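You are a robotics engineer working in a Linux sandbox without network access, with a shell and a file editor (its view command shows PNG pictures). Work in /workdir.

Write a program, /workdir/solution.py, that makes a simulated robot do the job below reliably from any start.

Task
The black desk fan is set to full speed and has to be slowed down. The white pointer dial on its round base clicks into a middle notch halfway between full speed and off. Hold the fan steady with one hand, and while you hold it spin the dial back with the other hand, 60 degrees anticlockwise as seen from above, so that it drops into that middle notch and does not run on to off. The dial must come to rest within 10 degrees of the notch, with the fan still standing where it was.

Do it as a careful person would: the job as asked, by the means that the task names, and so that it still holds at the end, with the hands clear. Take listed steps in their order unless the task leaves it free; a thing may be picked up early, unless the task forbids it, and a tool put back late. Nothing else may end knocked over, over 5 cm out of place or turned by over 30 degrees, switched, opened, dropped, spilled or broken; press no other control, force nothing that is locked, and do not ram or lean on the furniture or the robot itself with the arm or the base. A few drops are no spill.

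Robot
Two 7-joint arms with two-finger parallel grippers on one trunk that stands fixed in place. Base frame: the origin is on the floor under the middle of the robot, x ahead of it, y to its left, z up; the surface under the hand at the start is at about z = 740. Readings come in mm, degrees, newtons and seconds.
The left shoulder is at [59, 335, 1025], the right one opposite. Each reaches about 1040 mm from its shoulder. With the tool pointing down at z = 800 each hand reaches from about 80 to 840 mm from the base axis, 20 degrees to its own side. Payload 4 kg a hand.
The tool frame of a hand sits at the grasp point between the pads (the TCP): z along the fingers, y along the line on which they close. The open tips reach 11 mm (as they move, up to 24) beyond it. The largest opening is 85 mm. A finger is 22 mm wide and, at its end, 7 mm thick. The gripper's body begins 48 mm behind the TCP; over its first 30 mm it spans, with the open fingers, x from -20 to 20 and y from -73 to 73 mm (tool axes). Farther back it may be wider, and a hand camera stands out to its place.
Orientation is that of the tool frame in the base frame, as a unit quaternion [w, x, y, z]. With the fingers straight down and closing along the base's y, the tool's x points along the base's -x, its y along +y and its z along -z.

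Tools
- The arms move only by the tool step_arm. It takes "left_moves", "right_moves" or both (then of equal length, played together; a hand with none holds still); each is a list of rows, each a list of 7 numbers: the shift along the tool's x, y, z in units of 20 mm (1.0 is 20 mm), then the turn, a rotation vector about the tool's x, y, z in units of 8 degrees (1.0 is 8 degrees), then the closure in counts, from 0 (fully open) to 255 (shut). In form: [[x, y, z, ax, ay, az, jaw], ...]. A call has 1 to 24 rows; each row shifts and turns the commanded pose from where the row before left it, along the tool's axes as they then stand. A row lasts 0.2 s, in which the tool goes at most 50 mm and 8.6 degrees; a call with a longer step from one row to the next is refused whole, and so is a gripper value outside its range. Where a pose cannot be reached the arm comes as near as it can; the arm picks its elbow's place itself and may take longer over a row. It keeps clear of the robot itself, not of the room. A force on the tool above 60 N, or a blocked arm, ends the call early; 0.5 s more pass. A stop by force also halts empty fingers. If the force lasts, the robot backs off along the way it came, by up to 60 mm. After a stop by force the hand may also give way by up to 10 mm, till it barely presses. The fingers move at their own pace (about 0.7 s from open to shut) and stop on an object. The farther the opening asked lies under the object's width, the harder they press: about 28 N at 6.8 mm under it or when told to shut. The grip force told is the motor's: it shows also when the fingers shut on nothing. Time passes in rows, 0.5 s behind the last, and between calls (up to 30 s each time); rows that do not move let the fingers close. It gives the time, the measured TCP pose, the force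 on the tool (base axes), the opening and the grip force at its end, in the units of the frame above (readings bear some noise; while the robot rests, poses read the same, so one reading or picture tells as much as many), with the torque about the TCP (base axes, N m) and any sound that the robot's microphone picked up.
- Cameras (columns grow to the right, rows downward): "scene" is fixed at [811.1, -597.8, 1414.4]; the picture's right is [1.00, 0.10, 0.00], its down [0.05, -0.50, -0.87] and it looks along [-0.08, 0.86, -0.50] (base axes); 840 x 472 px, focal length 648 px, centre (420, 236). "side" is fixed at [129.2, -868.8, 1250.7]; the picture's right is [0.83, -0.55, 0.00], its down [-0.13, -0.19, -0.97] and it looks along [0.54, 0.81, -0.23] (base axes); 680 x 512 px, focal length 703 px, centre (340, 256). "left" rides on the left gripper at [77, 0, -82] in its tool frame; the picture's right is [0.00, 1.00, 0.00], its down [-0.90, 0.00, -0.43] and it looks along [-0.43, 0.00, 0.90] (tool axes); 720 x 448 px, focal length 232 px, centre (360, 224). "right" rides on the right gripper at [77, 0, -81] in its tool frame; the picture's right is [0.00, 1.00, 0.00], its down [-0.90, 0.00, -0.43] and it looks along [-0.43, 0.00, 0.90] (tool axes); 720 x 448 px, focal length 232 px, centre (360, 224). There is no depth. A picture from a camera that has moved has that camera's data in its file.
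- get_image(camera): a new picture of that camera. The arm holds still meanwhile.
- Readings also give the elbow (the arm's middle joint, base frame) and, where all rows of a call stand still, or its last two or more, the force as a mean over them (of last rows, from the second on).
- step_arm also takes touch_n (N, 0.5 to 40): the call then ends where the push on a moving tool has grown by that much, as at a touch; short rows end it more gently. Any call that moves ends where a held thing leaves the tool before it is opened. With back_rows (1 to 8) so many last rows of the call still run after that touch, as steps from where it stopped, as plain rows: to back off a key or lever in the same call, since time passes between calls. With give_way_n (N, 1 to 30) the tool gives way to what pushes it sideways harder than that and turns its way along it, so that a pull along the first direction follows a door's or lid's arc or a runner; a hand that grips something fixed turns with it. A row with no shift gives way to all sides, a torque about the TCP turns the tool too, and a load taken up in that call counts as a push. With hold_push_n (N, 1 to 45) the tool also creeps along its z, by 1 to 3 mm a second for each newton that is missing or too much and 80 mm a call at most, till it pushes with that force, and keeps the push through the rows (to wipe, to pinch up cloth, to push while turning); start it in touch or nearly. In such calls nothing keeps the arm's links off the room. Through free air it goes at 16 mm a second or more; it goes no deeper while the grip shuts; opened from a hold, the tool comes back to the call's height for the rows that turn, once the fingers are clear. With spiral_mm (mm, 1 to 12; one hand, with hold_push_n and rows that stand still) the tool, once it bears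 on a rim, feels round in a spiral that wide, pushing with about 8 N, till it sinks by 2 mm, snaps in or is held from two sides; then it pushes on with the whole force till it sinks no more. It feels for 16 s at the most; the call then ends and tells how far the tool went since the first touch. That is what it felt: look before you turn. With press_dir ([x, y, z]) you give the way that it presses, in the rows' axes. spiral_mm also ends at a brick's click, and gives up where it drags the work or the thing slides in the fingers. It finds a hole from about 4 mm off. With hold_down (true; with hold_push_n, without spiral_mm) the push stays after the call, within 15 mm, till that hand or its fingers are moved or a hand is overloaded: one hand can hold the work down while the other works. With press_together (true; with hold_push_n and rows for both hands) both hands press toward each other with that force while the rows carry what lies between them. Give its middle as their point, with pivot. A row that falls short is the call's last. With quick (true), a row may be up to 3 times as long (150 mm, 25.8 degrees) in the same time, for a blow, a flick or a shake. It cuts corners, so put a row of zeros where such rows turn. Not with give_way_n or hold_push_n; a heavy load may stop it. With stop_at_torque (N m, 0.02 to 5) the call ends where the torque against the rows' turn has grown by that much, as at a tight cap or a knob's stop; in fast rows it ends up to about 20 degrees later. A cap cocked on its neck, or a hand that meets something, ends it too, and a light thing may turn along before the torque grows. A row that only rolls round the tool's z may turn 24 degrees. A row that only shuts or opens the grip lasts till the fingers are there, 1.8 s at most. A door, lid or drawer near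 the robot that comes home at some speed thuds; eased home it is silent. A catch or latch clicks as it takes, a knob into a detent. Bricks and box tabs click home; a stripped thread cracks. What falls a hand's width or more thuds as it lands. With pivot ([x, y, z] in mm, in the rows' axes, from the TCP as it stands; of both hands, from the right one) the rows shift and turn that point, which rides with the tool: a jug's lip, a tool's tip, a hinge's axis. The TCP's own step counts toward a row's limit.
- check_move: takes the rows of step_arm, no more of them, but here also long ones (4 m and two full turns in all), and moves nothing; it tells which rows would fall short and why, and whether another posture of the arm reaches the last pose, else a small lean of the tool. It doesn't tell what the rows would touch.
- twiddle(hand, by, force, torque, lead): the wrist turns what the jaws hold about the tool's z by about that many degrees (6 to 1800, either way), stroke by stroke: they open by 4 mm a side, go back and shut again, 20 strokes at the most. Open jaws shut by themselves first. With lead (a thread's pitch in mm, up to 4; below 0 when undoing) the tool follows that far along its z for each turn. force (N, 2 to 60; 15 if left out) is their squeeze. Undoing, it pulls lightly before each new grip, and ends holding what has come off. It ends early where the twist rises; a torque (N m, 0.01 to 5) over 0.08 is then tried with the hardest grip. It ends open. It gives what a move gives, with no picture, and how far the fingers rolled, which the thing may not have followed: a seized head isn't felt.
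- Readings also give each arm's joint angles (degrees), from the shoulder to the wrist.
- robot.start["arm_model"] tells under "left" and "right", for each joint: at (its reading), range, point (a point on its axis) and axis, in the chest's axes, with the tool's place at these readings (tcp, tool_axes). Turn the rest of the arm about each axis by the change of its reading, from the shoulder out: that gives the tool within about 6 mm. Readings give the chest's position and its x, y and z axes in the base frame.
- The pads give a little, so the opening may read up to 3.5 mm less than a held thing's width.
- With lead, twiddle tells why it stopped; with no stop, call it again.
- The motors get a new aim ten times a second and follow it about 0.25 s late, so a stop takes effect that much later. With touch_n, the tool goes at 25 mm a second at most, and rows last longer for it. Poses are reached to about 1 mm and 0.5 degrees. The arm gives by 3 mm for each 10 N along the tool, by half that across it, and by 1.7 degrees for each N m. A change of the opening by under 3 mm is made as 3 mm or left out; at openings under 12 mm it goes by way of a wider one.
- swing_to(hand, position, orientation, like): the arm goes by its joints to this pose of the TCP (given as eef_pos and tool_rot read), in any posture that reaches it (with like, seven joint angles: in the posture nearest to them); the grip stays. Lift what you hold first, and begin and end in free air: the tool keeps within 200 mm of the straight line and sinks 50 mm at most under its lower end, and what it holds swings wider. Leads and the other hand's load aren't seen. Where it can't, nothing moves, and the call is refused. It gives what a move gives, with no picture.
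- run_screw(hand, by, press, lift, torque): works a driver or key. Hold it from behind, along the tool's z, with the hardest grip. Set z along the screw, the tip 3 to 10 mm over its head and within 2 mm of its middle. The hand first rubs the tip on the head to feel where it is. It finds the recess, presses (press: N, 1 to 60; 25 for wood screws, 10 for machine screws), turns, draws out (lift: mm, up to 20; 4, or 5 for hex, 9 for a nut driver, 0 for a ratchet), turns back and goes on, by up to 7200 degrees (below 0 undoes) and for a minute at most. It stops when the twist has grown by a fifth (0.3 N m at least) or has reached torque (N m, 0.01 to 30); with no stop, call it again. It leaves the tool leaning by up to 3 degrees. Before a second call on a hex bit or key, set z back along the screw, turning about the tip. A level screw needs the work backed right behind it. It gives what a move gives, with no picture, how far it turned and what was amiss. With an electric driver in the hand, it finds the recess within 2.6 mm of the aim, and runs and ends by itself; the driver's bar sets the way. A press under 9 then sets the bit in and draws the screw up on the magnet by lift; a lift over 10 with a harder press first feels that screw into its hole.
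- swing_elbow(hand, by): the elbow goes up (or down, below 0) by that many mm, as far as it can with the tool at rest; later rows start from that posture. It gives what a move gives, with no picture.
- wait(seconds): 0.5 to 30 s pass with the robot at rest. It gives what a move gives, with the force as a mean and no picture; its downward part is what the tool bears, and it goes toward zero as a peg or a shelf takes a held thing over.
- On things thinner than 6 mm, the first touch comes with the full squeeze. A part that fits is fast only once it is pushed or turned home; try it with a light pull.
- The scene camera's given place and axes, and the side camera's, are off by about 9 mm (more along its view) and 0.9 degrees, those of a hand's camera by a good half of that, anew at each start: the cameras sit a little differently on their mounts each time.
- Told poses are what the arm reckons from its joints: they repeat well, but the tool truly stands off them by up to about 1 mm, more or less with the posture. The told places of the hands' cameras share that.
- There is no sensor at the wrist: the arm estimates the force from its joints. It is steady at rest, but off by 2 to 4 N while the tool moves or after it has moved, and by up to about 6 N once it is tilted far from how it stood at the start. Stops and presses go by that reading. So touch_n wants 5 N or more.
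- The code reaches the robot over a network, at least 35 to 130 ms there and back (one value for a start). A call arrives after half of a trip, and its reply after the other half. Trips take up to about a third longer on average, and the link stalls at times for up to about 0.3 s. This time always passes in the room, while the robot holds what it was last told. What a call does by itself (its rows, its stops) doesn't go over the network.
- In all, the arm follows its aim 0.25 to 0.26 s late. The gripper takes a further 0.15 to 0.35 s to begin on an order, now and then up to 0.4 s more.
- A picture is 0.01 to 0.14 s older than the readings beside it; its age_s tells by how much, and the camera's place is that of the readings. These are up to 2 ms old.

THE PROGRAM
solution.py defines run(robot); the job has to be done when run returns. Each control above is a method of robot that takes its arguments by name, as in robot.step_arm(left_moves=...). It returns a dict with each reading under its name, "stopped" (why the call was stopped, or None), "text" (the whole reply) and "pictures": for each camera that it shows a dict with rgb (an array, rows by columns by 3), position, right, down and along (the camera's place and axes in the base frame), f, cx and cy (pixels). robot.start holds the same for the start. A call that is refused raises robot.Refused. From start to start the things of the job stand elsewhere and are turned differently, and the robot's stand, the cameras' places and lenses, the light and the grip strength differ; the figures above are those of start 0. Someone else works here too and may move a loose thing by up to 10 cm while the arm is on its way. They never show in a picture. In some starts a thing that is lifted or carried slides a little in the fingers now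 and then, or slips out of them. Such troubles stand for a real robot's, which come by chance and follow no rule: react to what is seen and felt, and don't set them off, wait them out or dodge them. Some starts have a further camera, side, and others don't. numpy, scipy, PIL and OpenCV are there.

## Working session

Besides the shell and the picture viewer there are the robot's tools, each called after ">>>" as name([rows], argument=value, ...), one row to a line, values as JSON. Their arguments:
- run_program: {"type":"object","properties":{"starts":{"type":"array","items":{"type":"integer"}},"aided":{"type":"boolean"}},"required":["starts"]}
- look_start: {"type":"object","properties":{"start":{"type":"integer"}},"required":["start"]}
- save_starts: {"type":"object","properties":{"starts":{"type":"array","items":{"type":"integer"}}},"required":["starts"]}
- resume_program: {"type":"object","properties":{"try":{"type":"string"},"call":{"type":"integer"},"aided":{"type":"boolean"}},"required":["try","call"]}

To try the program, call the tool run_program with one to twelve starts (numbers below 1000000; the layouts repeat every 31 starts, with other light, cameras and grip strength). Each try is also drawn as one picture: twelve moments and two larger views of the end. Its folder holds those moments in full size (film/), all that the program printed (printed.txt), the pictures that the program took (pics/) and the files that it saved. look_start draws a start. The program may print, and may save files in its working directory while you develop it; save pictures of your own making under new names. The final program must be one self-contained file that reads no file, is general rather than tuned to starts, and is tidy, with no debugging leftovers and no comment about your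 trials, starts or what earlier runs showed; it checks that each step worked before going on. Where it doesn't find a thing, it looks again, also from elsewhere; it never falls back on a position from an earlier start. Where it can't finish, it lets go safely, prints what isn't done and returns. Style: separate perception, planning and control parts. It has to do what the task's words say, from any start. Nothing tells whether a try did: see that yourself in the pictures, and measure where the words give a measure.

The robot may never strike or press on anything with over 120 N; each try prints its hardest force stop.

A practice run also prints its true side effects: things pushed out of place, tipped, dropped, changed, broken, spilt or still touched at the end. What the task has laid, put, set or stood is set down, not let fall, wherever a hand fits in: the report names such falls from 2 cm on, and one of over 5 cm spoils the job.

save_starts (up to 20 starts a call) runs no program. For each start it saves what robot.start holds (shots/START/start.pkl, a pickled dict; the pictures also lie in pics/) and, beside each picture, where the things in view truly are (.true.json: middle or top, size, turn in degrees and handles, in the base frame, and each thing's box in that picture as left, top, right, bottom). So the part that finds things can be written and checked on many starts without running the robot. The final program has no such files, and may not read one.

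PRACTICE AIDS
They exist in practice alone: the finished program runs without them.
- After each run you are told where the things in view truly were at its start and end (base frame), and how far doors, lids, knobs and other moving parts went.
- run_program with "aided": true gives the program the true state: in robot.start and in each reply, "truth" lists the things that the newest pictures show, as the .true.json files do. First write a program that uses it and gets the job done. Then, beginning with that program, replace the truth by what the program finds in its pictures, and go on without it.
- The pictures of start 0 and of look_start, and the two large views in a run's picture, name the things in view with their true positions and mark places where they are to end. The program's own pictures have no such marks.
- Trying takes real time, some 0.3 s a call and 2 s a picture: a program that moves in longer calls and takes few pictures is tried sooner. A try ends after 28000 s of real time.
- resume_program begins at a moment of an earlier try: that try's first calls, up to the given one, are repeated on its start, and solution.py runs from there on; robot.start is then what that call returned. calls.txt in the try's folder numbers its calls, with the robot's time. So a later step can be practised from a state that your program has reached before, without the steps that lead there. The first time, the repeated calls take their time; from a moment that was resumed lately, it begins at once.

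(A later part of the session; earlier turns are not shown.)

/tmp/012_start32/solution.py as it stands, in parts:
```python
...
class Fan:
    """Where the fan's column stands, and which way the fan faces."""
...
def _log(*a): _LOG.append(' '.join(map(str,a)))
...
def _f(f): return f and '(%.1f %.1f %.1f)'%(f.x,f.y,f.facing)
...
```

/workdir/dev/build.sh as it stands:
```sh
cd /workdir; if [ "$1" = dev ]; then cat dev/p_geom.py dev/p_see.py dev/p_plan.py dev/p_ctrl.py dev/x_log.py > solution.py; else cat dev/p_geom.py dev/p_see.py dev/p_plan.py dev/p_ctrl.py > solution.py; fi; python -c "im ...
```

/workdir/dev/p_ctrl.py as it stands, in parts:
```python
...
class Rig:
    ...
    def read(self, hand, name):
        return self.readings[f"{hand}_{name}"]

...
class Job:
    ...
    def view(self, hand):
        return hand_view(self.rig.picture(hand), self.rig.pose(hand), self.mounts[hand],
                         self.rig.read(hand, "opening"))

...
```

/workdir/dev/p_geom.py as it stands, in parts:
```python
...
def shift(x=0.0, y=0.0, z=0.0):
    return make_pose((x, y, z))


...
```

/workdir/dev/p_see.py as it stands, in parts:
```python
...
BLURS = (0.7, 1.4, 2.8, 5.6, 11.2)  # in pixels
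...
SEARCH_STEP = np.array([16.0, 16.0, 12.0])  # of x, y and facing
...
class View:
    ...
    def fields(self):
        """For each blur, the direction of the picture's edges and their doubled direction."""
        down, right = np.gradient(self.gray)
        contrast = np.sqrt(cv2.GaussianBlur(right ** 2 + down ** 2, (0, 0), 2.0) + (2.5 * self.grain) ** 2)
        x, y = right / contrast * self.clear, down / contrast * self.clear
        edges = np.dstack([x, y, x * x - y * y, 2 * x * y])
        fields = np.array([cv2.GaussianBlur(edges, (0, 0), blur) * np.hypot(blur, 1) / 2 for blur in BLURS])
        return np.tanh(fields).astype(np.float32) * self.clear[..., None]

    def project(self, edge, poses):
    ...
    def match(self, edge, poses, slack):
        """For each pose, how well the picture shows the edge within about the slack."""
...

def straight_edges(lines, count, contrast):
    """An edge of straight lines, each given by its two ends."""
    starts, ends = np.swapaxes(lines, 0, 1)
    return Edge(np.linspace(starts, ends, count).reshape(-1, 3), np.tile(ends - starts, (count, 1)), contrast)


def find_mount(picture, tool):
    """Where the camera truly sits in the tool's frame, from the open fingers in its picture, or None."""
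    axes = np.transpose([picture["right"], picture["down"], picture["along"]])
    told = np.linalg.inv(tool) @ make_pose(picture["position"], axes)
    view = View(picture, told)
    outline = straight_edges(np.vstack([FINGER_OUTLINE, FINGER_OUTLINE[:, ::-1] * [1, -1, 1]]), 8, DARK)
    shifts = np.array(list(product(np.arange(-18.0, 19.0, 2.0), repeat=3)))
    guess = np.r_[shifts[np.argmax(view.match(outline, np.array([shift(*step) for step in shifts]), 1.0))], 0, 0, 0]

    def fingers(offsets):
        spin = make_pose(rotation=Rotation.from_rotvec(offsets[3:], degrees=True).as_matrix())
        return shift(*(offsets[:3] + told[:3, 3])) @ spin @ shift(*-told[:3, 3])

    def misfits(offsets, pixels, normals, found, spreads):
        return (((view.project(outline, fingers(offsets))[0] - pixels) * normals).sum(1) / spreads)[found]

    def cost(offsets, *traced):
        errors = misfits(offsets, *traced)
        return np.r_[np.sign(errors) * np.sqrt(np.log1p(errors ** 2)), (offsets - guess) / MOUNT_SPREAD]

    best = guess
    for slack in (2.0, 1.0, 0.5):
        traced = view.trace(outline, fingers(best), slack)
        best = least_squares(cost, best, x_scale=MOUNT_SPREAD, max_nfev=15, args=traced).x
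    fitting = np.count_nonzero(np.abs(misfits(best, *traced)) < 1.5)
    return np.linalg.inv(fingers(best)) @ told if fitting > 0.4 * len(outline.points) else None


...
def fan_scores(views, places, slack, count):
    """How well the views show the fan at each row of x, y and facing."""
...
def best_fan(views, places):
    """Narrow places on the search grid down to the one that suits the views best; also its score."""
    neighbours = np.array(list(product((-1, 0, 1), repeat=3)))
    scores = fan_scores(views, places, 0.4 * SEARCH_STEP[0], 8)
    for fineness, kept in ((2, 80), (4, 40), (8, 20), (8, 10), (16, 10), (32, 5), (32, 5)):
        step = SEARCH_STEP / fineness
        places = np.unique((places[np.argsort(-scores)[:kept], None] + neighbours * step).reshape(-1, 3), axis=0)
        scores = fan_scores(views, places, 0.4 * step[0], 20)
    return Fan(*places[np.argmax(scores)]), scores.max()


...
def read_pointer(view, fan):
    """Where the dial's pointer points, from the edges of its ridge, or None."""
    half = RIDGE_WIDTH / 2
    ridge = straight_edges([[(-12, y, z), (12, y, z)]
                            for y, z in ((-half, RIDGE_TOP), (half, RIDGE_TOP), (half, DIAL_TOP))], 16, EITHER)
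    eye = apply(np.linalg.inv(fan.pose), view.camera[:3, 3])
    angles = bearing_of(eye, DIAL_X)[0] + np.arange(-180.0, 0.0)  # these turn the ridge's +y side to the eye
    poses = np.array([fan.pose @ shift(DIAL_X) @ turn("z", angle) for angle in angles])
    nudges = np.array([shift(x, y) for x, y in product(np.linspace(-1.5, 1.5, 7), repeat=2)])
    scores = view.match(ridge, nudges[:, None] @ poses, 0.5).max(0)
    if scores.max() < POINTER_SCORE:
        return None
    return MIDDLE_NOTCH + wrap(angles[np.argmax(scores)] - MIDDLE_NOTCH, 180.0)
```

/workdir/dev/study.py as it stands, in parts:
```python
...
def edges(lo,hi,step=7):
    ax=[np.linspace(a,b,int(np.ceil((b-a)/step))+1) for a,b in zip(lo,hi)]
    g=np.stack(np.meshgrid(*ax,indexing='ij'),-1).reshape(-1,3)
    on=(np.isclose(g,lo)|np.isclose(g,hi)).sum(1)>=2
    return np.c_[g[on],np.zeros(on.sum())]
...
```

```bash
cd /workdir; python - <<'EOF'
s=open('dev/p_see.py').read()
s=s.replace('''def straight_edges(''','''def in_batches(function, items, size):
    """The function's values for all items, worked out a few at a time to spare memory."""
    return np.concatenate([function(items[first:first + size]) for first in range(0, len(items), size)])


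def straight_edges(''',1)
s=s.replace('''    shifts = np.array(list(product(np.arange(-18.0, 19.0, 2.0), repeat=3)))
    guess = np.r_[shifts[np.argmax(view.match(outline, np.array([shift(*step) for step in shifts]), 1.0))], 0, 0, 0]
''','''    shifts = np.array([shift(*step) for step in product(np.arange(-18.0, 19.0, 2.0), repeat=3)])
    scores = in_batches(lambda poses: view.match(outline, poses, 1.0), shifts, 200)
    guess = np.r_[shifts[np.argmax(scores), :3, 3], 0, 0, 0]
''')
s=s.replace('''    scores = fan_scores(views, places, 0.4 * SEARCH_STEP[0], 8)
''','''    scores = in_batches(lambda some: fan_scores(views, some, 0.4 * SEARCH_STEP[0], 8), places, 2000)
''')
s=s.replace('''        scores = fan_scores(views, places, 0.4 * step[0], 20)
''','''        scores = in_batches(lambda some: fan_scores(views, some, 0.4 * step[0], 20), places, 600)
''')
s=s.replace('''    nudges = np.array([shift(x, y) for x, y in product(np.linspace(-1.5, 1.5, 7), repeat=2)])
    scores = view.match(ridge, nudges[:, None] @ poses, 0.5).max(0)
''','''    scores = np.max([view.match(ridge, shift(*nudge) @ poses, 0.5)
                     for nudge in product(np.linspace(-1.5, 1.5, 7), repeat=2)], 0)
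''')
open('dev/p_see.py','w').write(s)
EOF
OMP_NUM_THREADS=1 python dev/t_mem.py; mv runs/012_start32 /tmp/; python dev/logsum.py 012
```

```text
import 97.55859375
data 115.30859375
mount 249.05859375 0.8402063846588135
Fan(x=np.float64(561.0), y=np.float64(17.5), facing=np.float64(208.875)) Fan(x=np.float64(562.6957967679151), y=np.float64(16.757825790541446), facing=208.0) 4.732912063598633
find 318.92578125
plan 318.92578125
012_start31 err first [1.1 0.2 2.5] max rest [0.6 0.7 0.6] minscore 2.45 none 0 ptr [0.0, -1.3] moved [2. 2. 0.] Fmax 6 plans 1 mounts 2 checkfail 0
012_start33 err first [0.6 2.2 0.9] max rest [0.6 2.2 1.6] minscore 2.3 none 0 ptr [-0.7, 0.0] moved [1. 1. 0.] Fmax 4 plans 1 mounts 2 checkfail 0
012_start34 err first [0.9 0.3 1.4] max rest [1.1 1.3 3.2] minscore 2.47 none 0 ptr [-0.6, -0.9] moved [0. 0. 1.] Fmax 6 plans 1 mounts 2 checkfail 0
012_start35 err first [0.1 0.8 1.5] max rest [2.4 1.3 1.5] minscore 2.3 none 0 ptr [-2.5, 0.2] moved [0. 2. 1.] Fmax 6 plans 1 mounts 2 checkfail 0
012_start36 err first [0.  2.2 0.8] max rest [1.5 1.8 1.1] minscore 2.74 none 0 ptr [-0.5, -0.5] moved [0. 0. 0.] Fmax 5 plans 1 mounts 2 checkfail 0
012_start37 err first [0.  1.7 0.2] max rest [1.5 0.8 1.4] minscore 2.38 none 0 ptr [-1.4, -0.9] moved [0. 0. 0.] Fmax 6 plans 1 mounts 2 checkfail 0
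012_start38 err first [2.2 0.9 1.6] max rest [3.1 3.4 2.5] minscore 2.17 none 0 ptr [0.5, 2.5, -0.1] moved [1. 1. 3.] Fmax 6 plans 1 mounts 2 checkfail 0
012_start40 err first [0.4 1.6 1.8] max rest [1.1 2.1 0.8] minscore 2.47 none 0 ptr [0.1, 0.1, -0.1] moved [0. 1. 1.] Fmax 5 plans 1 mounts 2 checkfail 0
012_start41 err first [0.7 0.3 1.6] max rest [1.3 0.8 2.4] minscore 2.14 none 0 ptr [-0.1, 0.1, -0.2] moved [1. 0. 0.] Fmax 5 plans 1 mounts 2 checkfail 0
012_start42 err first [0.5 0.8 0.1] max rest [1.5 1.3 1.8] minscore 2.57 none 0 ptr [-0.9, -1.5] moved [1. 1. 1.] Fmax 6 plans 1 mounts 2 checkfail 0
012_start43 err first [2.7 0.1 0.2] max rest [2.7 1.6 2.4] minscore 2.42 none 0 ptr [-0.9, -0.4, -1.3] moved [0. 0. 1.] Fmax 7 plans 1 mounts 2 checkfail 0
```

```bash
cd /workdir; python - <<'EOF'
s=open('dev/p_see.py').read()
s=s.replace('''        fields = np.array([cv2.GaussianBlur(edges, (0, 0), blur) * np.hypot(blur, 1) / 2 for blur in BLURS])
        return np.tanh(fields).astype(np.float32) * self.clear[..., None]
''','''        fields = np.empty((len(BLURS), *edges.shape), np.float32)
        for field, blur in zip(fields, BLURS):
            field[:] = np.tanh(cv2.GaussianBlur(edges, (0, 0), blur) * (blur ** 2 + 1) ** 0.5 / 2)
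        fields *= self.clear[..., None]
        return fields
''')
open('dev/p_see.py','w').write(s)
EOF
OMP_NUM_THREADS=1 python dev/t_mem.py; sh dev/build.sh dev
```

```text
import 97.64453125
data 115.39453125
mount 154.59765625 0.6682162284851074
Fan(x=np.float64(561.0), y=np.float64(17.5), facing=np.float64(208.875)) Fan(x=np.float64(562.6957967679151), y=np.float64(16.757825790541446), facing=208.0) 4.174251079559326
find 191.46484375
plan 191.46484375
```

>>> run_program(starts=[32,44,46,47,49,50,51,52,53,55,57,59], aided=true)

```text
start 32: the program ran to its end; ended at 120 s after 67 calls; force stops 0; side effects: none; picture: runs/013_start32/film.png
truly, at the start (base frame, mm): desk fan middle [792.0, 26.0, 939.0], turned -93.0 degrees; desk fan speed dial middle [722.0, 30.0, 787.0], turned to 120.0 degrees (shut 0.0, open 120.0); desk fan vanes middle [750.0, 28.0, 1005.0], turned to 47102.0 degrees (shut 0.0, open 180.0); dusty fan vane middle [503.0, -380.0, 742.0], turned -92.0 degrees; rust-spotted fan vane middle [639.0, -380.0, 742.0], turned -89.0 degrees; plain brown fan vane middle [760.0, -380.0, 742.0], turned -90.0 degrees
truly, at the end (base frame, mm): desk fan middle [791.0, 25.0, 939.0], turned -93.0 degrees; desk fan speed dial middle [721.0, 29.0, 787.0], turned to 59.8 degrees (shut 0.0, open 120.0); desk fan cord middle [926.0, -131.0, 780.0]; plain brown fan vane middle [760.0, -380.0, 742.0], turned -90.0 degrees; desk fan vanes middle [750.0, 28.0, 1005.0], turned to 511108.2 degrees (shut 0.0, open 180.0); rust-spotted fan vane middle [639.0, -380.0, 742.0], turned -89.0 degrees; desk fan plug middle [1037.0, -180.0, 930.0], turned -90.0 degrees; dusty fan vane middle [503.0, -380.0, 742.0], turned -92.0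 degrees
truly, parts that move: desk fan speed dial turns from 0 (shut) to 120 (open) degrees: 120 at the start, 59.2 to 120 on the way, 59.8 at the end; desk fan vanes turns from 0 (shut) to 180 (open) degrees: 47102 at the start, 47102 to 511108 on the way, 511108 at the end
The dial is in the middle notch, the fan stands where it was, and the hands are clear.
lowest elbow 989.0 plans 1 clicks 1

start 44: the program ran to its end; ended at 118 s after 66 calls; force stops 0; side effects: none; picture: runs/013_start44/film.png
truly, at the start (base frame, mm): desk fan middle [791.0, 52.0, 939.0], turned -99.0 degrees; desk fan speed dial middle [722.0, 63.0, 787.0], turned to 120.0 degrees (shut 0.0, open 120.0); desk fan vanes middle [750.0, 59.0, 1005.0], turned to 47523.5 degrees (shut 0.0, open 180.0); dusty fan vane middle [503.0, -430.0, 742.0], turned -92.0 degrees
truly, at the end (base frame, mm): desk fan middle [788.0, 53.0, 939.0], turned -99.0 degrees; desk fan speed dial middle [719.0, 64.0, 787.0], turned to 59.8 degrees (shut 0.0, open 120.0); desk fan cord middle [909.0, -142.0, 793.0]; desk fan vanes middle [747.0, 60.0, 1005.0], turned to 509258.5 degrees (shut 0.0, open 180.0); desk fan plug middle [1037.0, -230.0, 930.0], turned -90.0 degrees; plain brown fan vane middle [760.0, -430.0, 742.0], turned -90.0 degrees; rust-spotted fan vane middle [639.0, -430.0, 742.0], turned -89.0 degrees; dusty fan vane middle [503.0, -430.0, 742.0], turned -92.0 degrees
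truly, parts that move: desk fan speed dial turns from 0 (shut) to 120 (open) degrees: 120 at the start, 59.2 to 120 on the way, 59.8 at the end; desk fan vanes turns from 0 (shut) to 180 (open) degrees: 47523.5 at the start, 47523.5 to 509258 on the way, 509258 at the end
The dial is in the middle notch, the fan stands where it was, and the hands are clear.
lowest elbow 994.0 plans 1 clicks 1

start 46: the program ran to its end; ended at 118 s after 66 calls; force stops 0; side effects: none; picture: runs/013_start46/film.png
truly, at the start (base frame, mm): desk fan middle [846.0, 56.0, 939.0], turned -116.0 degrees; desk fan speed dial middle [783.0, 87.0, 787.0], turned to 120.0 degrees (shut 0.0, open 120.0); desk fan vanes middle [809.0, 74.0, 1005.0], turned to 48029.4 degrees (shut 0.0, open 180.0); dusty fan vane middle [453.0, -380.0, 742.0], turned -92.0 degrees; rust-spotted fan vane middle [589.0, -380.0, 742.0], turned -89.0 degrees
truly, at the end (base frame, mm): desk fan middle [846.0, 56.0, 939.0], turned -117.0 degrees; desk fan speed dial middle [783.0, 88.0, 787.0], turned to 59.9 degrees (shut 0.0, open 120.0); desk fan cord middle [912.0, -121.0, 777.0]; desk fan plug middle [987.0, -180.0, 930.0], turned -90.0 degrees; desk fan vanes middle [809.0, 75.0, 1005.0], turned to 509436.5 degrees (shut 0.0, open 180.0); plain brown fan vane middle [710.0, -380.0, 742.0], turned -90.0 degrees; rust-spotted fan vane middle [589.0, -380.0, 742.0], turned -89.0 degrees; dusty fan vane middle [453.0, -380.0, 742.0], turned -92.0 degrees
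truly, parts that move: desk fan speed dial turns from 0 (shut) to 120 (open) degrees: 120 at the start, 59.7 to 120 on the way, 59.9 at the end; desk fan vanes turns from 0 (shut) to 180 (open) degrees: 48029.4 at the start, 48029.4 to 509436 on the way, 509436 at the end
The dial is in the middle notch, the fan stands where it was, and the hands are clear.
lowest elbow 1039.0 plans 1 clicks 1

start 47: the program ran to its end; ended at 122 s after 66 calls; force stops 0; side effects: none; picture: runs/013_start47/film.png
truly, at the start (base frame, mm): desk fan middle [798.0, 73.0, 939.0], turned -167.0 degrees; desk fan speed dial middle [782.0, 141.0, 787.0], turned to 120.0 degrees (shut 0.0, open 120.0); rust-spotted fan vane middle [589.0, -330.0, 742.0], turned -89.0 degrees; dusty fan vane middle [453.0, -330.0, 742.0], turned -92.0 degrees; desk fan vanes middle [789.0, 114.0, 1005.0], turned to 48071.5 degrees (shut 0.0, open 180.0); plain brown fan vane middle [710.0, -330.0, 742.0], turned -90.0 degrees; desk fan cord middle [834.0, -47.0, 806.0]
truly, at the end (base frame, mm): desk fan middle [798.0, 73.0, 939.0], turned -167.0 degrees; desk fan speed dial middle [782.0, 141.0, 787.0], turned to 60.1 degrees (shut 0.0, open 120.0); desk fan cord middle [834.0, -47.0, 806.0]; desk fan vanes middle [789.0, 113.0, 1005.0], turned to 527040.9 degrees (shut 0.0, open 180.0); plain brown fan vane middle [710.0, -330.0, 742.0], turned -90.0 degrees; rust-spotted fan vane middle [589.0, -330.0, 742.0], turned -89.0 degrees; desk fan plug middle [987.0, -130.0, 930.0], turned -90.0 degrees; dusty fan vane middle [453.0, -330.0, 742.0], turned -92.0 degrees
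truly, parts that move: desk fan speed dial turns from 0 (shut) to 120 (open) degrees: 120 at the start, 60.1 to 120 on the way, 60.1 at the end; desk fan vanes turns from 0 (shut) to 180 (open) degrees: 48071.5 at the start, 48071.5 to 527041 on the way, 527041 at the end
The dial is in the middle notch, the fan stands where it was, and the hands are clear.
lowest elbow 1041.0 plans 1 clicks 1

start 49: the program ran to its end; ended at 125 s after 70 calls; force stops 0; side effects: none; picture: runs/013_start49/film.png
truly, at the start (base frame, mm): desk fan middle [802.0, 31.0, 939.0], turned 15.0 degrees; desk fan speed dial middle [820.0, -37.0, 787.0], turned to 120.0 degrees (shut 0.0, open 120.0); dusty fan vane middle [503.0, -380.0, 742.0], turned -92.0 degrees; desk fan vanes middle [813.0, -10.0, 1005.0], turned to 48155.8 degrees (shut 0.0, open 180.0); rust-spotted fan vane middle [639.0, -380.0, 742.0], turned -89.0 degrees; plain brown fan vane middle [760.0, -380.0, 742.0], turned -90.0 degrees
truly, at the end (base frame, mm): desk fan middle [801.0, 31.0, 939.0], turned 15.0 degrees; desk fan speed dial middle [819.0, -37.0, 787.0], turned to 59.8 degrees (shut 0.0, open 120.0); plain brown fan vane middle [760.0, -380.0, 742.0], turned -90.0 degrees; rust-spotted fan vane middle [639.0, -380.0, 742.0], turned -89.0 degrees; desk fan vanes middle [812.0, -9.0, 1005.0], turned to 512446.5 degrees (shut 0.0, open 180.0); desk fan plug middle [1037.0, -180.0, 930.0], turned -90.0 degrees; dusty fan vane middle [503.0, -380.0, 742.0], turned -92.0 degrees; desk fan cord middle [986.0, -47.0, 800.0]
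truly, parts that move: desk fan speed dial turns from 0 (shut) to 120 (open) degrees: 120 at the start, 59.5 to 120 on the way, 59.8 at the end; desk fan vanes turns from 0 (shut) to 180 (open) degrees: 48155.8 at the start, 48155.8 to 512446 on the way, 512446 at the end
The dial is in the middle notch, the fan stands where it was, and the hands are clear.
lowest elbow 1019.9 plans 1 clicks 1

start 50: the program ran to its end; ended at 121 s after 66 calls; force stops 0; side effects: none; picture: runs/013_start50/film.png
truly, at the start (base frame, mm): desk fan middle [779.0, 61.0, 939.0], turned -125.0 degrees; desk fan speed dial middle [721.0, 101.0, 787.0], turned to 120.0 degrees (shut 0.0, open 120.0); desk fan vanes middle [745.0, 85.0, 1005.0], turned to 48282.3 degrees (shut 0.0, open 180.0); rust-spotted fan vane middle [589.0, -380.0, 742.0], turned -89.0 degrees; dusty fan vane middle [453.0, -380.0, 742.0], turned -92.0 degrees; desk fan cord middle [859.0, -109.0, 789.0]; plain brown fan vane middle [710.0, -380.0, 742.0], turned -90.0 degrees
truly, at the end (base frame, mm): desk fan middle [779.0, 61.0, 939.0], turned -125.0 degrees; desk fan speed dial middle [722.0, 101.0, 787.0], turned to 60.1 degrees (shut 0.0, open 120.0); desk fan cord middle [859.0, -109.0, 789.0]; desk fan vanes middle [745.0, 85.0, 1005.0], turned to 520192.6 degrees (shut 0.0, open 180.0); desk fan plug middle [987.0, -180.0, 930.0], turned -90.0 degrees; plain brown fan vane middle [710.0, -380.0, 742.0], turned -90.0 degrees; rust-spotted fan vane middle [589.0, -380.0, 742.0], turned -89.0 degrees; dusty fan vane middle [453.0, -380.0, 742.0], turned -92.0 degrees
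truly, parts that move: desk fan speed dial turns from 0 (shut) to 120 (open) degrees: 120 at the start, 60.1 to 120 on the way, 60.1 at the end; desk fan vanes turns from 0 (shut) to 180 (open) degrees: 48282.3 at the start, 48282.3 to 520193 on the way, 520193 at the end
The dial is in the middle notch, the fan stands where it was, and the hands are clear.
lowest elbow 1067.0 plans 1 clicks 1

start 51: the program ran to its end; ended at 118 s after 64 calls; force stops 0; side effects: none; picture: runs/013_start51/film.png
truly, at the start (base frame, mm): desk fan middle [779.0, 136.0, 939.0], turned -68.0 degrees; desk fan speed dial middle [713.0, 110.0, 787.0], turned to 120.0 degrees (shut 0.0, open 120.0); desk fan vanes middle [740.0, 120.0, 1005.0], turned to 46090.3 degrees (shut 0.0, open 180.0); rust-spotted fan vane middle [539.0, -330.0, 742.0], turned -89.0 degrees; plain brown fan vane middle [660.0, -330.0, 742.0], turned -90.0 degrees; dusty fan vane middle [403.0, -330.0, 742.0], turned -92.0 degrees; desk fan plug middle [937.0, -130.0, 930.0], turned -90.0 degrees; desk fan cord middle [904.0, -46.0, 778.0]
truly, at the end (base frame, mm): desk fan middle [779.0, 136.0, 939.0], turned -69.0 degrees; desk fan speed dial middle [713.0, 111.0, 787.0], turned to 59.9 degrees (shut 0.0, open 120.0); desk fan vanes middle [740.0, 121.0, 1005.0], turned to 516427.6 degrees (shut 0.0, open 180.0); plain brown fan vane middle [660.0, -330.0, 742.0], turned -90.0 degrees; rust-spotted fan vane middle [539.0, -330.0, 742.0], turned -89.0 degrees; desk fan cord middle [903.0, -46.0, 778.0]; desk fan plug middle [937.0, -130.0, 930.0], turned -90.0 degrees; dusty fan vane middle [403.0, -330.0, 742.0], turned -92.0 degrees
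truly, parts that move: desk fan speed dial turns from 0 (shut) to 120 (open) degrees: 120 at the start, 58.3 to 120 on the way, 59.9 at the end; desk fan vanes turns from 0 (shut) to 180 (open) degrees: 46090.3 at the start, 46090.3 to 516428 on the way, 516428 at the end
The dial is in the middle notch, the fan stands where it was, and the hands are clear.
lowest elbow 987.0 plans 1 clicks 1

start 52: the program ran to its end; ended at 125 s after 64 calls; force stops 0; side effects: none; picture: runs/013_start52/film.png
truly, at the start (base frame, mm): desk fan middle [727.0, 139.0, 939.0], turned -11.0 degrees; desk fan speed dial middle [714.0, 70.0, 787.0], turned to 120.0 degrees (shut 0.0, open 120.0); desk fan vanes middle [719.0, 98.0, 1005.0], turned to 47692.1 degrees (shut 0.0, open 180.0); dusty fan vane middle [403.0, -330.0, 742.0], turned -92.0 degrees; rust-spotted fan vane middle [539.0, -330.0, 742.0], turned -89.0 degrees; plain brown fan vane middle [660.0, -330.0, 742.0], turned -90.0 degrees
truly, at the end (base frame, mm): desk fan middle [727.0, 139.0, 939.0], turned -11.0 degrees; desk fan speed dial middle [714.0, 71.0, 787.0], turned to 60.0 degrees (shut 0.0, open 120.0); plain brown fan vane middle [660.0, -330.0, 742.0], turned -90.0 degrees; desk fan plug middle [937.0, -130.0, 930.0], turned -90.0 degrees; desk fan cord middle [903.0, 2.0, 795.0]; rust-spotted fan vane middle [539.0, -330.0, 742.0], turned -89.0 degrees; desk fan vanes middle [719.0, 99.0, 1005.0], turned to 546808.3 degrees (shut 0.0, open 180.0); dusty fan vane middle [403.0, -330.0, 742.0], turned -92.0 degrees
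truly, parts that move: desk fan speed dial turns from 0 (shut) to 120 (open) degrees: 120 at the start, 60 to 120 on the way, 60 at the end; desk fan vanes turns from 0 (shut) to 180 (open) degrees: 47692.1 at the start, 47692.1 to 546808 on the way, 546808 at the end
The dial is in the middle notch, the fan stands where it was, and the hands are clear.
lowest elbow 1026.0 plans 1 clicks 1

start 53: the program ran to its end; ended at 129 s after 72 calls; force stops 0; side effects: none; picture: runs/013_start53/film.png
truly, at the start (base frame, mm): desk fan middle [860.0, 43.0, 939.0], turned -172.0 degrees; desk fan speed dial middle [850.0, 112.0, 787.0], turned to 120.0 degrees (shut 0.0, open 120.0); dusty fan vane middle [453.0, -380.0, 742.0], turned -92.0 degrees; rust-spotted fan vane middle [589.0, -380.0, 742.0], turned -89.0 degrees; plain brown fan vane middle [710.0, -380.0, 742.0], turned -90.0 degrees; desk fan vanes middle [854.0, 84.0, 1005.0], turned to 49167.5 degrees (shut 0.0, open 180.0); desk fan cord middle [867.0, -90.0, 794.0]
truly, at the end (base frame, mm): desk fan middle [860.0, 43.0, 939.0], turned -172.0 degrees; desk fan speed dial middle [850.0, 112.0, 787.0], turned to 60.0 degrees (shut 0.0, open 120.0); desk fan cord middle [867.0, -90.0, 794.0]; desk fan vanes middle [854.0, 84.0, 1005.0], turned to 522980.7 degrees (shut 0.0, open 180.0); desk fan plug middle [987.0, -180.0, 930.0], turned -90.0 degrees; plain brown fan vane middle [710.0, -380.0, 742.0], turned -90.0 degrees; rust-spotted fan vane middle [589.0, -380.0, 742.0], turned -89.0 degrees; dusty fan vane middle [453.0, -380.0, 742.0], turned -92.0 degrees
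truly, parts that move: desk fan speed dial turns from 0 (shut) to 120 (open) degrees: 120 at the start, 57.6 to 120 on the way, 60 at the end; desk fan vanes turns from 0 (shut) to 180 (open) degrees: 49167.5 at the start, 49167.5 to 522981 on the way, 522981 at the end
The dial is in the middle notch, the fan stands where it was, and the hands are clear.
lowest elbow 1037.0 plans 1 clicks 1

start 55: the program ran to its end; ended at 128 s after 70 calls; force stops 0; side effects: none; picture: runs/013_start55/film.png
truly, at the start (base frame, mm): desk fan middle [744.0, 145.0, 939.0], turned 12.0 degrees; desk fan speed dial middle [758.0, 76.0, 787.0], turned to 120.0 degrees (shut 0.0, open 120.0); desk fan vanes middle [752.0, 104.0, 1005.0], turned to 48450.9 degrees (shut 0.0, open 180.0); dusty fan vane middle [453.0, -330.0, 742.0], turned -92.0 degrees; rust-spotted fan vane middle [589.0, -330.0, 742.0], turned -89.0 degrees
truly, at the end (base frame, mm): desk fan middle [744.0, 145.0, 939.0], turned 10.0 degrees; desk fan speed dial middle [756.0, 76.0, 787.0], turned to 60.2 degrees (shut 0.0, open 120.0); plain brown fan vane middle [710.0, -330.0, 742.0], turned -90.0 degrees; rust-spotted fan vane middle [589.0, -330.0, 742.0], turned -89.0 degrees; desk fan cord middle [926.0, 20.0, 804.0]; desk fan plug middle [987.0, -130.0, 930.0], turned -90.0 degrees; desk fan vanes middle [751.0, 104.0, 1005.0], turned to 528095.8 degrees (shut 0.0, open 180.0); dusty fan vane middle [453.0, -330.0, 742.0], turned -92.0 degrees
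truly, parts that move: desk fan speed dial turns from 0 (shut) to 120 (open) degrees: 120 at the start, 60.2 to 120 on the way, 60.2 at the end; desk fan vanes turns from 0 (shut) to 180 (open) degrees: 48450.9 at the start, 48450.9 to 528096 on the way, 528096 at the end
The dial is in the middle notch, the fan stands where it was, and the hands are clear.
lowest elbow 1048.0 plans 1 clicks 1

start 57: the program ran to its end; ended at 121 s after 65 calls; force stops 0; side effects: none; picture: runs/013_start57/film.png
truly, at the start (base frame, mm): desk fan middle [765.0, 135.0, 939.0], turned -52.0 degrees; desk fan speed dial middle [710.0, 92.0, 787.0], turned to 120.0 degrees (shut 0.0, open 120.0); dusty fan vane middle [503.0, -330.0, 742.0], turned -92.0 degrees; rust-spotted fan vane middle [639.0, -330.0, 742.0], turned -89.0 degrees; desk fan vanes middle [732.0, 109.0, 1005.0], turned to 47186.3 degrees (shut 0.0, open 180.0); plain brown fan vane middle [760.0, -330.0, 742.0], turned -90.0 degrees
truly, at the end (base frame, mm): desk fan middle [765.0, 136.0, 939.0], turned -53.0 degrees; desk fan speed dial middle [709.0, 93.0, 787.0], turned to 59.9 degrees (shut 0.0, open 120.0); rust-spotted fan vane middle [639.0, -330.0, 742.0], turned -89.0 degrees; plain brown fan vane middle [760.0, -330.0, 742.0], turned -90.0 degrees; desk fan vanes middle [732.0, 110.0, 1005.0], turned to 530834.0 degrees (shut 0.0, open 180.0); dusty fan vane middle [503.0, -330.0, 742.0], turned -92.0 degrees; desk fan cord middle [949.0, -34.0, 785.0]; desk fan plug middle [1037.0, -130.0, 930.0], turned -90.0 degrees
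truly, parts that move: desk fan speed dial turns from 0 (shut) to 120 (open) degrees: 120 at the start, 59.7 to 120 on the way, 59.9 at the end; desk fan vanes turns from 0 (shut) to 180 (open) degrees: 47186.3 at the start, 47186.3 to 530834 on the way, 530834 at the end
The dial is in the middle notch, the fan stands where it was, and the hands are clear.
lowest elbow 1045.9 plans 1 clicks 1

start 59: the program ran to its end; ended at 137 s after 77 calls; force stops 0; side effects: none; picture: runs/013_start59/film.png
truly, at the start (base frame, mm): desk fan middle [776.0, 89.0, 939.0], turned -69.0 degrees; desk fan speed dial middle [710.0, 64.0, 787.0], turned to 120.0 degrees (shut 0.0, open 120.0); desk fan vanes middle [737.0, 74.0, 1005.0], turned to 47987.2 degrees (shut 0.0, open 180.0); dusty fan vane middle [503.0, -380.0, 742.0], turned -92.0 degrees; rust-spotted fan vane middle [639.0, -380.0, 742.0], turned -89.0 degrees; plain brown fan vane middle [760.0, -380.0, 742.0], turned -90.0 degrees
truly, at the end (base frame, mm): desk fan middle [776.0, 89.0, 939.0], turned -69.0 degrees; desk fan speed dial middle [710.0, 64.0, 787.0], turned to 59.9 degrees (shut 0.0, open 120.0); desk fan vanes middle [737.0, 74.0, 1005.0], turned to 596363.1 degrees (shut 0.0, open 180.0); rust-spotted fan vane middle [639.0, -380.0, 742.0], turned -89.0 degrees; dusty fan vane middle [503.0, -380.0, 742.0], turned -92.0 degrees; plain brown fan vane middle [760.0, -380.0, 742.0], turned -90.0 degrees; desk fan cord middle [939.0, -92.0, 784.0]; desk fan plug middle [1037.0, -180.0, 930.0], turned -90.0 degrees
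truly, parts that move: desk fan speed dial turns from 0 (shut) to 120 (open) degrees: 120 at the start, 59.7 to 120 on the way, 59.9 at the end; desk fan vanes turns from 0 (shut) to 180 (open) degrees: 47987.2 at the start, 47987.2 to 596363 on the way, 596363 at the end
The dial is in the middle notch, the fan stands where it was, and the hands are clear.
lowest elbow 981.0 plans 3 clicks 1
```

```bash
cd /workdir; python dev/logsum.py 013; grep -E "PLAN|SEE|CHECK" runs/013_start59/log.txt | head -24| cut -c1-200; grep -iE "disturb|someone|moved" -r runs/*/printed.txt | head
```

```text
013_start32 err first [1.5 0.7 0. ] max rest [1.  2.2 2.2] minscore 2.61 none 0 ptr [-3.0, 1.4] moved [0. 0. 0.] Fmax 9 plans 1 mounts 2 checkfail 0
013_start44 err first [1.4 2.1 0.4] max rest [1.4 3.1 1.5] minscore 2.64 none 0 ptr [0.5, 2.0] moved [3. 0. 0.] Fmax 7 plans 1 mounts 2 checkfail 0
013_start46 err first [2.3 2.3 2. ] max rest [0.7 1.8 1. ] minscore 2.51 none 0 ptr [-0.1, 0.1] moved [1. 0. 1.] Fmax 6 plans 1 mounts 2 checkfail 0
013_start47 err first [1.7 2.7 2. ] max rest [1.2 1.7 0.9] minscore 2.64 none 0 ptr [-0.9, 1.8] moved [0. 0. 0.] Fmax 5 plans 1 mounts 2 checkfail 0
013_start49 err first [1.6 0.9 1.1] max rest [2.1 3.4 1.9] minscore 2.15 none 0 ptr [-2.6, -0.4, 0.0] moved [1. 0. 0.] Fmax 6 plans 1 mounts 2 checkfail 0
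013_start50 err first [0.9 1.1 1.2] max rest [1.4 1.1 1.2] minscore 2.44 none 0 ptr [0.9, -0.9] moved [0. 0. 0.] Fmax 5 plans 1 mounts 2 checkfail 0
013_start51 err first [0.4 2.2 0.2] max rest [1.1 1.2 0.6] minscore 2.45 none 0 ptr [-1.1, -1.6] moved [0. 0. 1.] Fmax 3 plans 1 mounts 2 checkfail 0
013_start52 err first [0.2 0.9 0.6] max rest [1.3 2.4 1.4] minscore 2.43 none 0 ptr [-0.1, 3.0] moved [0. 1. 0.] Fmax 9 plans 1 mounts 2 checkfail 0
013_start53 err first [1.5 0.3 1. ] max rest [2.  1.2 1. ] minscore 2.45 none 0 ptr [2.9, -3.1, -1.9] moved [0. 0. 0.] Fmax 11 plans 1 mounts 2 checkfail 0
013_start55 err first [2.3 0.2 1.1] max rest [1.8 0.8 1.9] minscore 2.14 none 0 ptr [0.7, 1.0, 0.4] moved [1. 1. 2.] Fmax 7 plans 1 mounts 2 checkfail 0
013_start57 err first [0.6 1.  1.4] max rest [1.1 1.5 1. ] minscore 2.31 none 0 ptr [-0.1, -1.3] moved [0. 1. 1.] Fmax 5 plans 1 mounts 2 checkfail 0
013_start59 err first [1.2 0.1 0. ] max rest [1.2 1.6 4.9] minscore 2.23 none 0 ptr [0.4, -0.3] moved [0. 0. 0.] Fmax 4 plans 3 mounts 2 checkfail 0
   SEE find_mount [ 71.    4.2 -84.8] true (770.8 87.1 201.0) 60.0  0.5s
   SEE find_mount [ 70.8  -2.1 -81.5] true (770.8 87.1 201.0) 60.0  0.6s
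   SEE find_fan (772.0 87.0 201.0) true (770.8 87.1 201.0) 60.0 score 4.44 (772.0 87.0 201.0) 5.0s
PLAN (772.0 87.0 201.0) left -104.0 0 90 -0.0 0 | -16.0 60 18 0
   CHECK left 19 True
   SEE track_fan (771.0 87.0 205.9) true (770.8 87.1 201.0) 60.0 score 4.12 (771.0 87.0 205.9) 0.6s
PLAN (771.0 87.0 205.9) left -108.0 3 85 -0.0 0 | -16.0 60 18 0
   CHECK left 1 True
   SEE track_fan (772.0 85.5 204.8) true (770.8 87.1 201.0) 60.0 score 4.15 (772.0 85.5 204.8) 0.5s
   CHECK right 15 True
   SEE track_fan (771.0 86.5 200.6) true (770.8 87.1 201.0) 60.0 score 3.96 (771.0 86.5 200.6) 0.5s
PLAN (771.0 86.5 200.6) left -104.0 0 90 -0.0 0 | -16.0 60 18 0
   CHECK left 1 True
   SEE track_fan (771.0 87.0 199.5) true (770.8 87.1 201.0) 60.0 score 4.14 (771.0 87.0 199.5) 0.6s
   CHECK right 2 True
   SEE track_fan (771.5 86.5 201.8) true (770.8 87.1 201.0) 60.0 score 4.22 (771.5 86.5 201.8) 0.7s
   SEE track_fan (771.0 86.5 202.9) true (770.8 87.1 201.0) 60.0 score 3.68 (771.0 86.5 202.9) 0.7s
   SEE track_fan (771.0 86.5 201.4) true (770.8 87.1 201.0) 60.0 score 3.51 (771.0 86.5 201.4) 0.7s
   SEE track_fan (771.0 86.5 201.4) true (770.8 87.1 201.0) 60.0 score 3.22 (771.0 86.5 201.4) 0.6s
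   SEE track_fan (771.0 87.5 201.0) true (770.8 87.1 201.0) 60.0 score 3.18 (771.0 87.5 201.0) 0.3s
   SEE track_fan (771.5 87.0 201.0) true (770.8 87.1 201.0) 60.0 score 2.99 (771.5 87.0 201.0) 0.3s
   SEE track_fan (771.5 86.5 200.6) true (770.8 87.1 201.0) 60.0 score 2.40 (771.5 86.5 200.6) 0.3s
   SEE track_fan (771.5 86.5 200.6) true (770.8 87.1 201.0) 60.0 score 2.43 (771.5 86.5 200.6) 0.3s
   SEE read_pointer 60.3736374870993 true (770.8 87.1 201.0) 60.0  0.1s
runs/006_start29/printed.txt:MOVED Fan(x=np.float64(617.6957967679151), y=np.float64(23.757825790541446), facing=-152.0, z=740.0, pointer=60.0)
runs/006_start29/printed.txt:MOVED Fan(x=np.float64(697.5615631250838), y=np.float64(219.72237608757916), facing=-148.0, z=740.0, pointer=60.0)
runs/006_start29/printed.txt:MOVED Fan(x=np.float64(694.7223760875792), y=np.float64(265.56156312508386), facing=-122.0, z=740.0, pointer=60.0)
```

```bash
cd /workdir; cut -c1-220 runs/006_start29/printed.txt | head -30; head -12 runs/006_start29/calls.txt
```

```text
5.0 survey left err [0.6 0.2 0.5] [ 0.  -0.1  0.1] F [-2.5, -1.3, -1.7] M [0.41, -0.47, 0.19] op 85.1 0.0 q [ 20 -25  11 131  23  27 172] None [] | ([584.0, 68.0, 877.0], -28.0, 0) 120.0
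5.0 survey right err [-0.5  0.  -0.2] [-0.3 -0.  -0. ] F [-0.6, 7.0, -2.4] M [-0.77, -0.24, -0.7] op 85.1 0.1 q [ -5 -24  -2 131  -8  25 174] None [] | ([584.0, 68.0, 877.0], -28.0, 0) 120.0
PLAN left -164.0 0 90 -0.0 0 | -16.0 60 18 30
swing clearance 28.11439287923602
24.1 swing left err [-0.   0.5 -0.1] [0.1 0.1 0.1] F [1.3, -4.4, -0.1] M [0.0, 0.02, -0.09] op 85.1 0.1 q [ -28   88  -23   37  130 -110  -55] None [] | ([618.0, 24.0, 877.0], -62.0, 0) 120.0
swing clearance 82.84778070613913
34.2 swing right err [-0.2 -0.4  0.1] [-0.1 -0.3 -0. ] F [-2.9, 3.4, 0.6] M [-0.27, 0.05, -0.68] op 85.1 0.2 q [-29  58  -9 114 104 -66 -10] None [] | ([618.0, 24.0, 877.0], -62.0, 0) 120.0
MOVED Fan(x=np.float64(617.6957967679151), y=np.float64(23.757825790541446), facing=-152.0, z=740.0, pointer=60.0)
PLAN left -124.0 0 90 -0.0 0 | -56.0 60 12 -15
swing clearance 78.29564944614083
41.1 swing left err [ 0.3 -0.1  0.1] [-0.3  0.  -0.1] F [0.2, -3.8, -1.0] M [-0.24, 0.24, 0.08] op 85.1 0.1 q [ -21   82   -5   50  112 -106  -46] None [] | ([618.0, 24.0, 877.0], -62.0, 0) 120.0
swing clearance -140.4749696518693
46.4 swing right err [213.6  73.2   2.8] [ 68.9 -34.1 -29.1] F [-8.0, -2.2, 1.9] M [0.03, -1.06, -0.16] op 85.1 0.0 q [  42   53   -8   82   90   10 -103] stopped (right hand): the arm was blocked (hand on something outs
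MOVED Fan(x=np.float64(697.5615631250838), y=np.float64(219.72237608757916), facing=-148.0, z=740.0, pointer=60.0)
PLAN left -112.0 0 90 -0.0 30 | -24.0 60 18 15
swing clearance 6.251726502560371
51.7 swing left err [2.9 0.6 1.1] [-0.2 -0.  -0. ] F [5.1, -1.7, -3.8] M [0.01, 0.15, 0.34] op 85.1 0.5 q [-50  68  -9 106  98 -82  -7] None ['stops so far: 1'] | ([672.0, 284.0, 853.0], -38.0, 38) 120.0
swing clearance 6.236003427603016
59.2 swing right err [-0.3  0.3  0.6] [ 0.  -0.  -0.1] F [-2.3, 7.5, -2.9] M [-0.37, -0.24, -1.13] op 85.1 0.0 q [ 62  58 -11 125 -46 -81   4] None ['stops so far: 1'] | ([698.0, 290.0, 848.0], -32.0, 40) 120.0
MOVED Fan(x=np.float64(694.7223760875792), y=np.float64(265.56156312508386), facing=-122.0, z=740.0, pointer=60.0)
Traceback (most recent call last):
  File "solution.py", line 452, in run
    try: job(rig)
         ~~~^^^^^
  File "solution.py", line 476, in job
    rig.grip(H,0); fan=rig.look('held',T)
1 5.0 s step_arm
2 5.1 s get_image
3 5.2 s get_image
4 5.2 s get_image
5 5.3 s get_image
6 24.1 s swing_to
7 34.2 s swing_to
8 34.3 s get_image
9 34.4 s get_image
10 34.4 s get_image
11 34.5 s get_image
12 41.1 s swing_to
```

View /workdir/runs/006_start29/film.png

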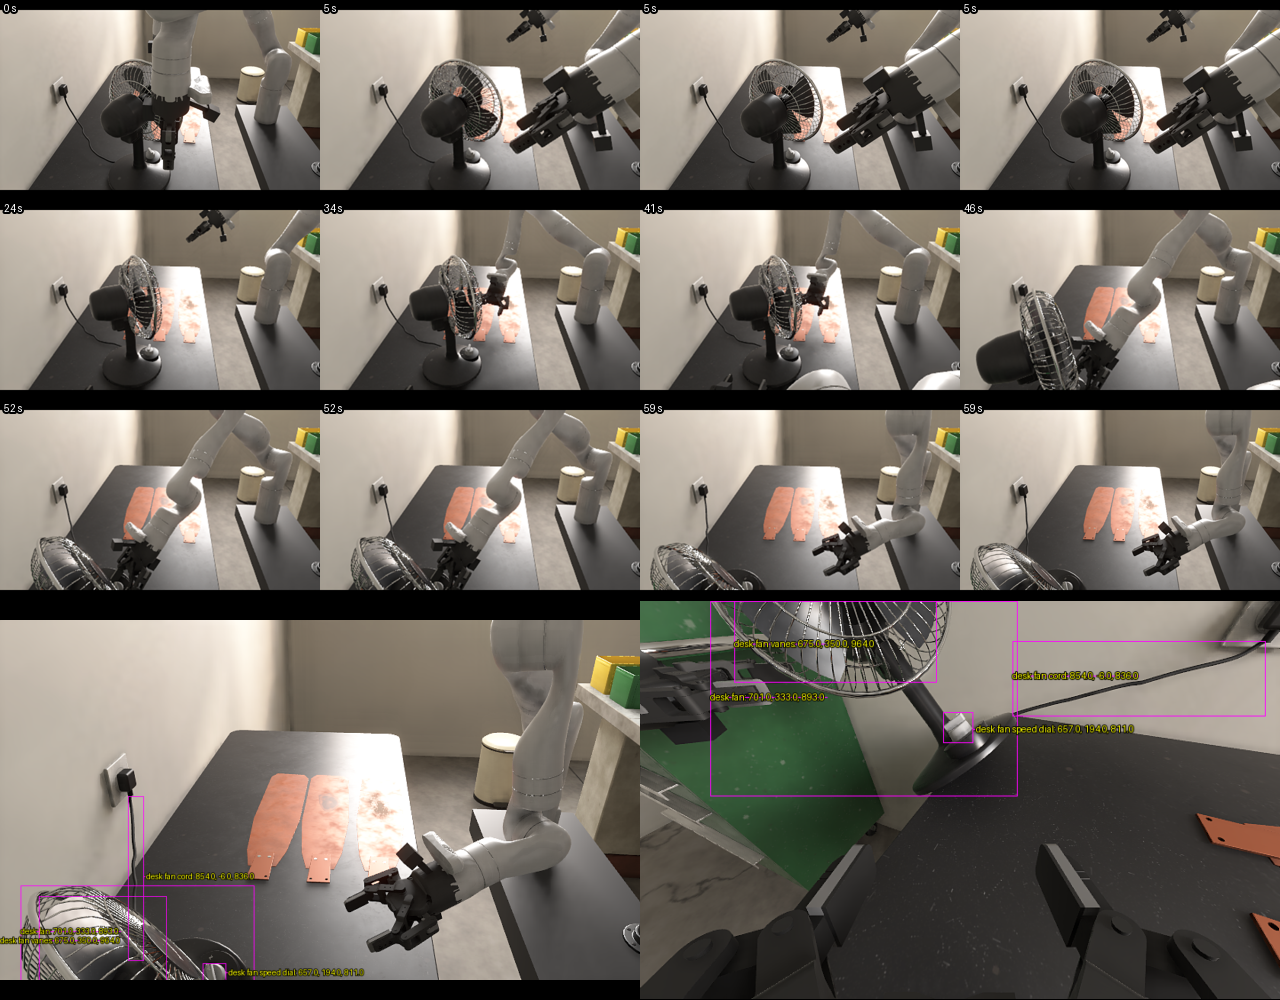

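```bash
cd /workdir; cat > dev/x_fake.py <<'EOF'

# ---- injected disturbance: the first looks see the fan somewhere else ----
_FAKE={}
_ff,_tf=find_fan,track_fan
def _faked(fn):
    def w(views,*a):
        if _FAKE['left']>0:
            _FAKE['left']-=1
            if 'fan' not in _FAKE:
                f=_ff(views); r=_FAKE['rng']; b=r.uniform(0,6.283); d=r.uniform(50,100)
                _FAKE['fan']=Fan(f.x+d*np.cos(b),f.y+d*np.sin(b),f.facing+r.uniform(-25,25)); print('FAKE',_f(f),'->',_f(_FAKE['fan']),'for',_FAKE['left']+1,'looks')
            _log('   FAKE',_f(_FAKE['fan'])); return _FAKE['fan']
        return fn(views,*a)
    return w
find_fan,track_fan=_faked(_ff),_faked(_tf)
_run2=run
def run(robot):
    _FAKE['rng']=np.random.default_rng(int(robot.start['pictures']['left']['rgb'].sum())); _FAKE['left']=int(_FAKE['rng'].choice([1,2,3,3,4]))
    _run2(robot)
EOF
sh dev/build.sh dev; cat dev/x_fake.py >> solution.py
```

```text
(no output)
```

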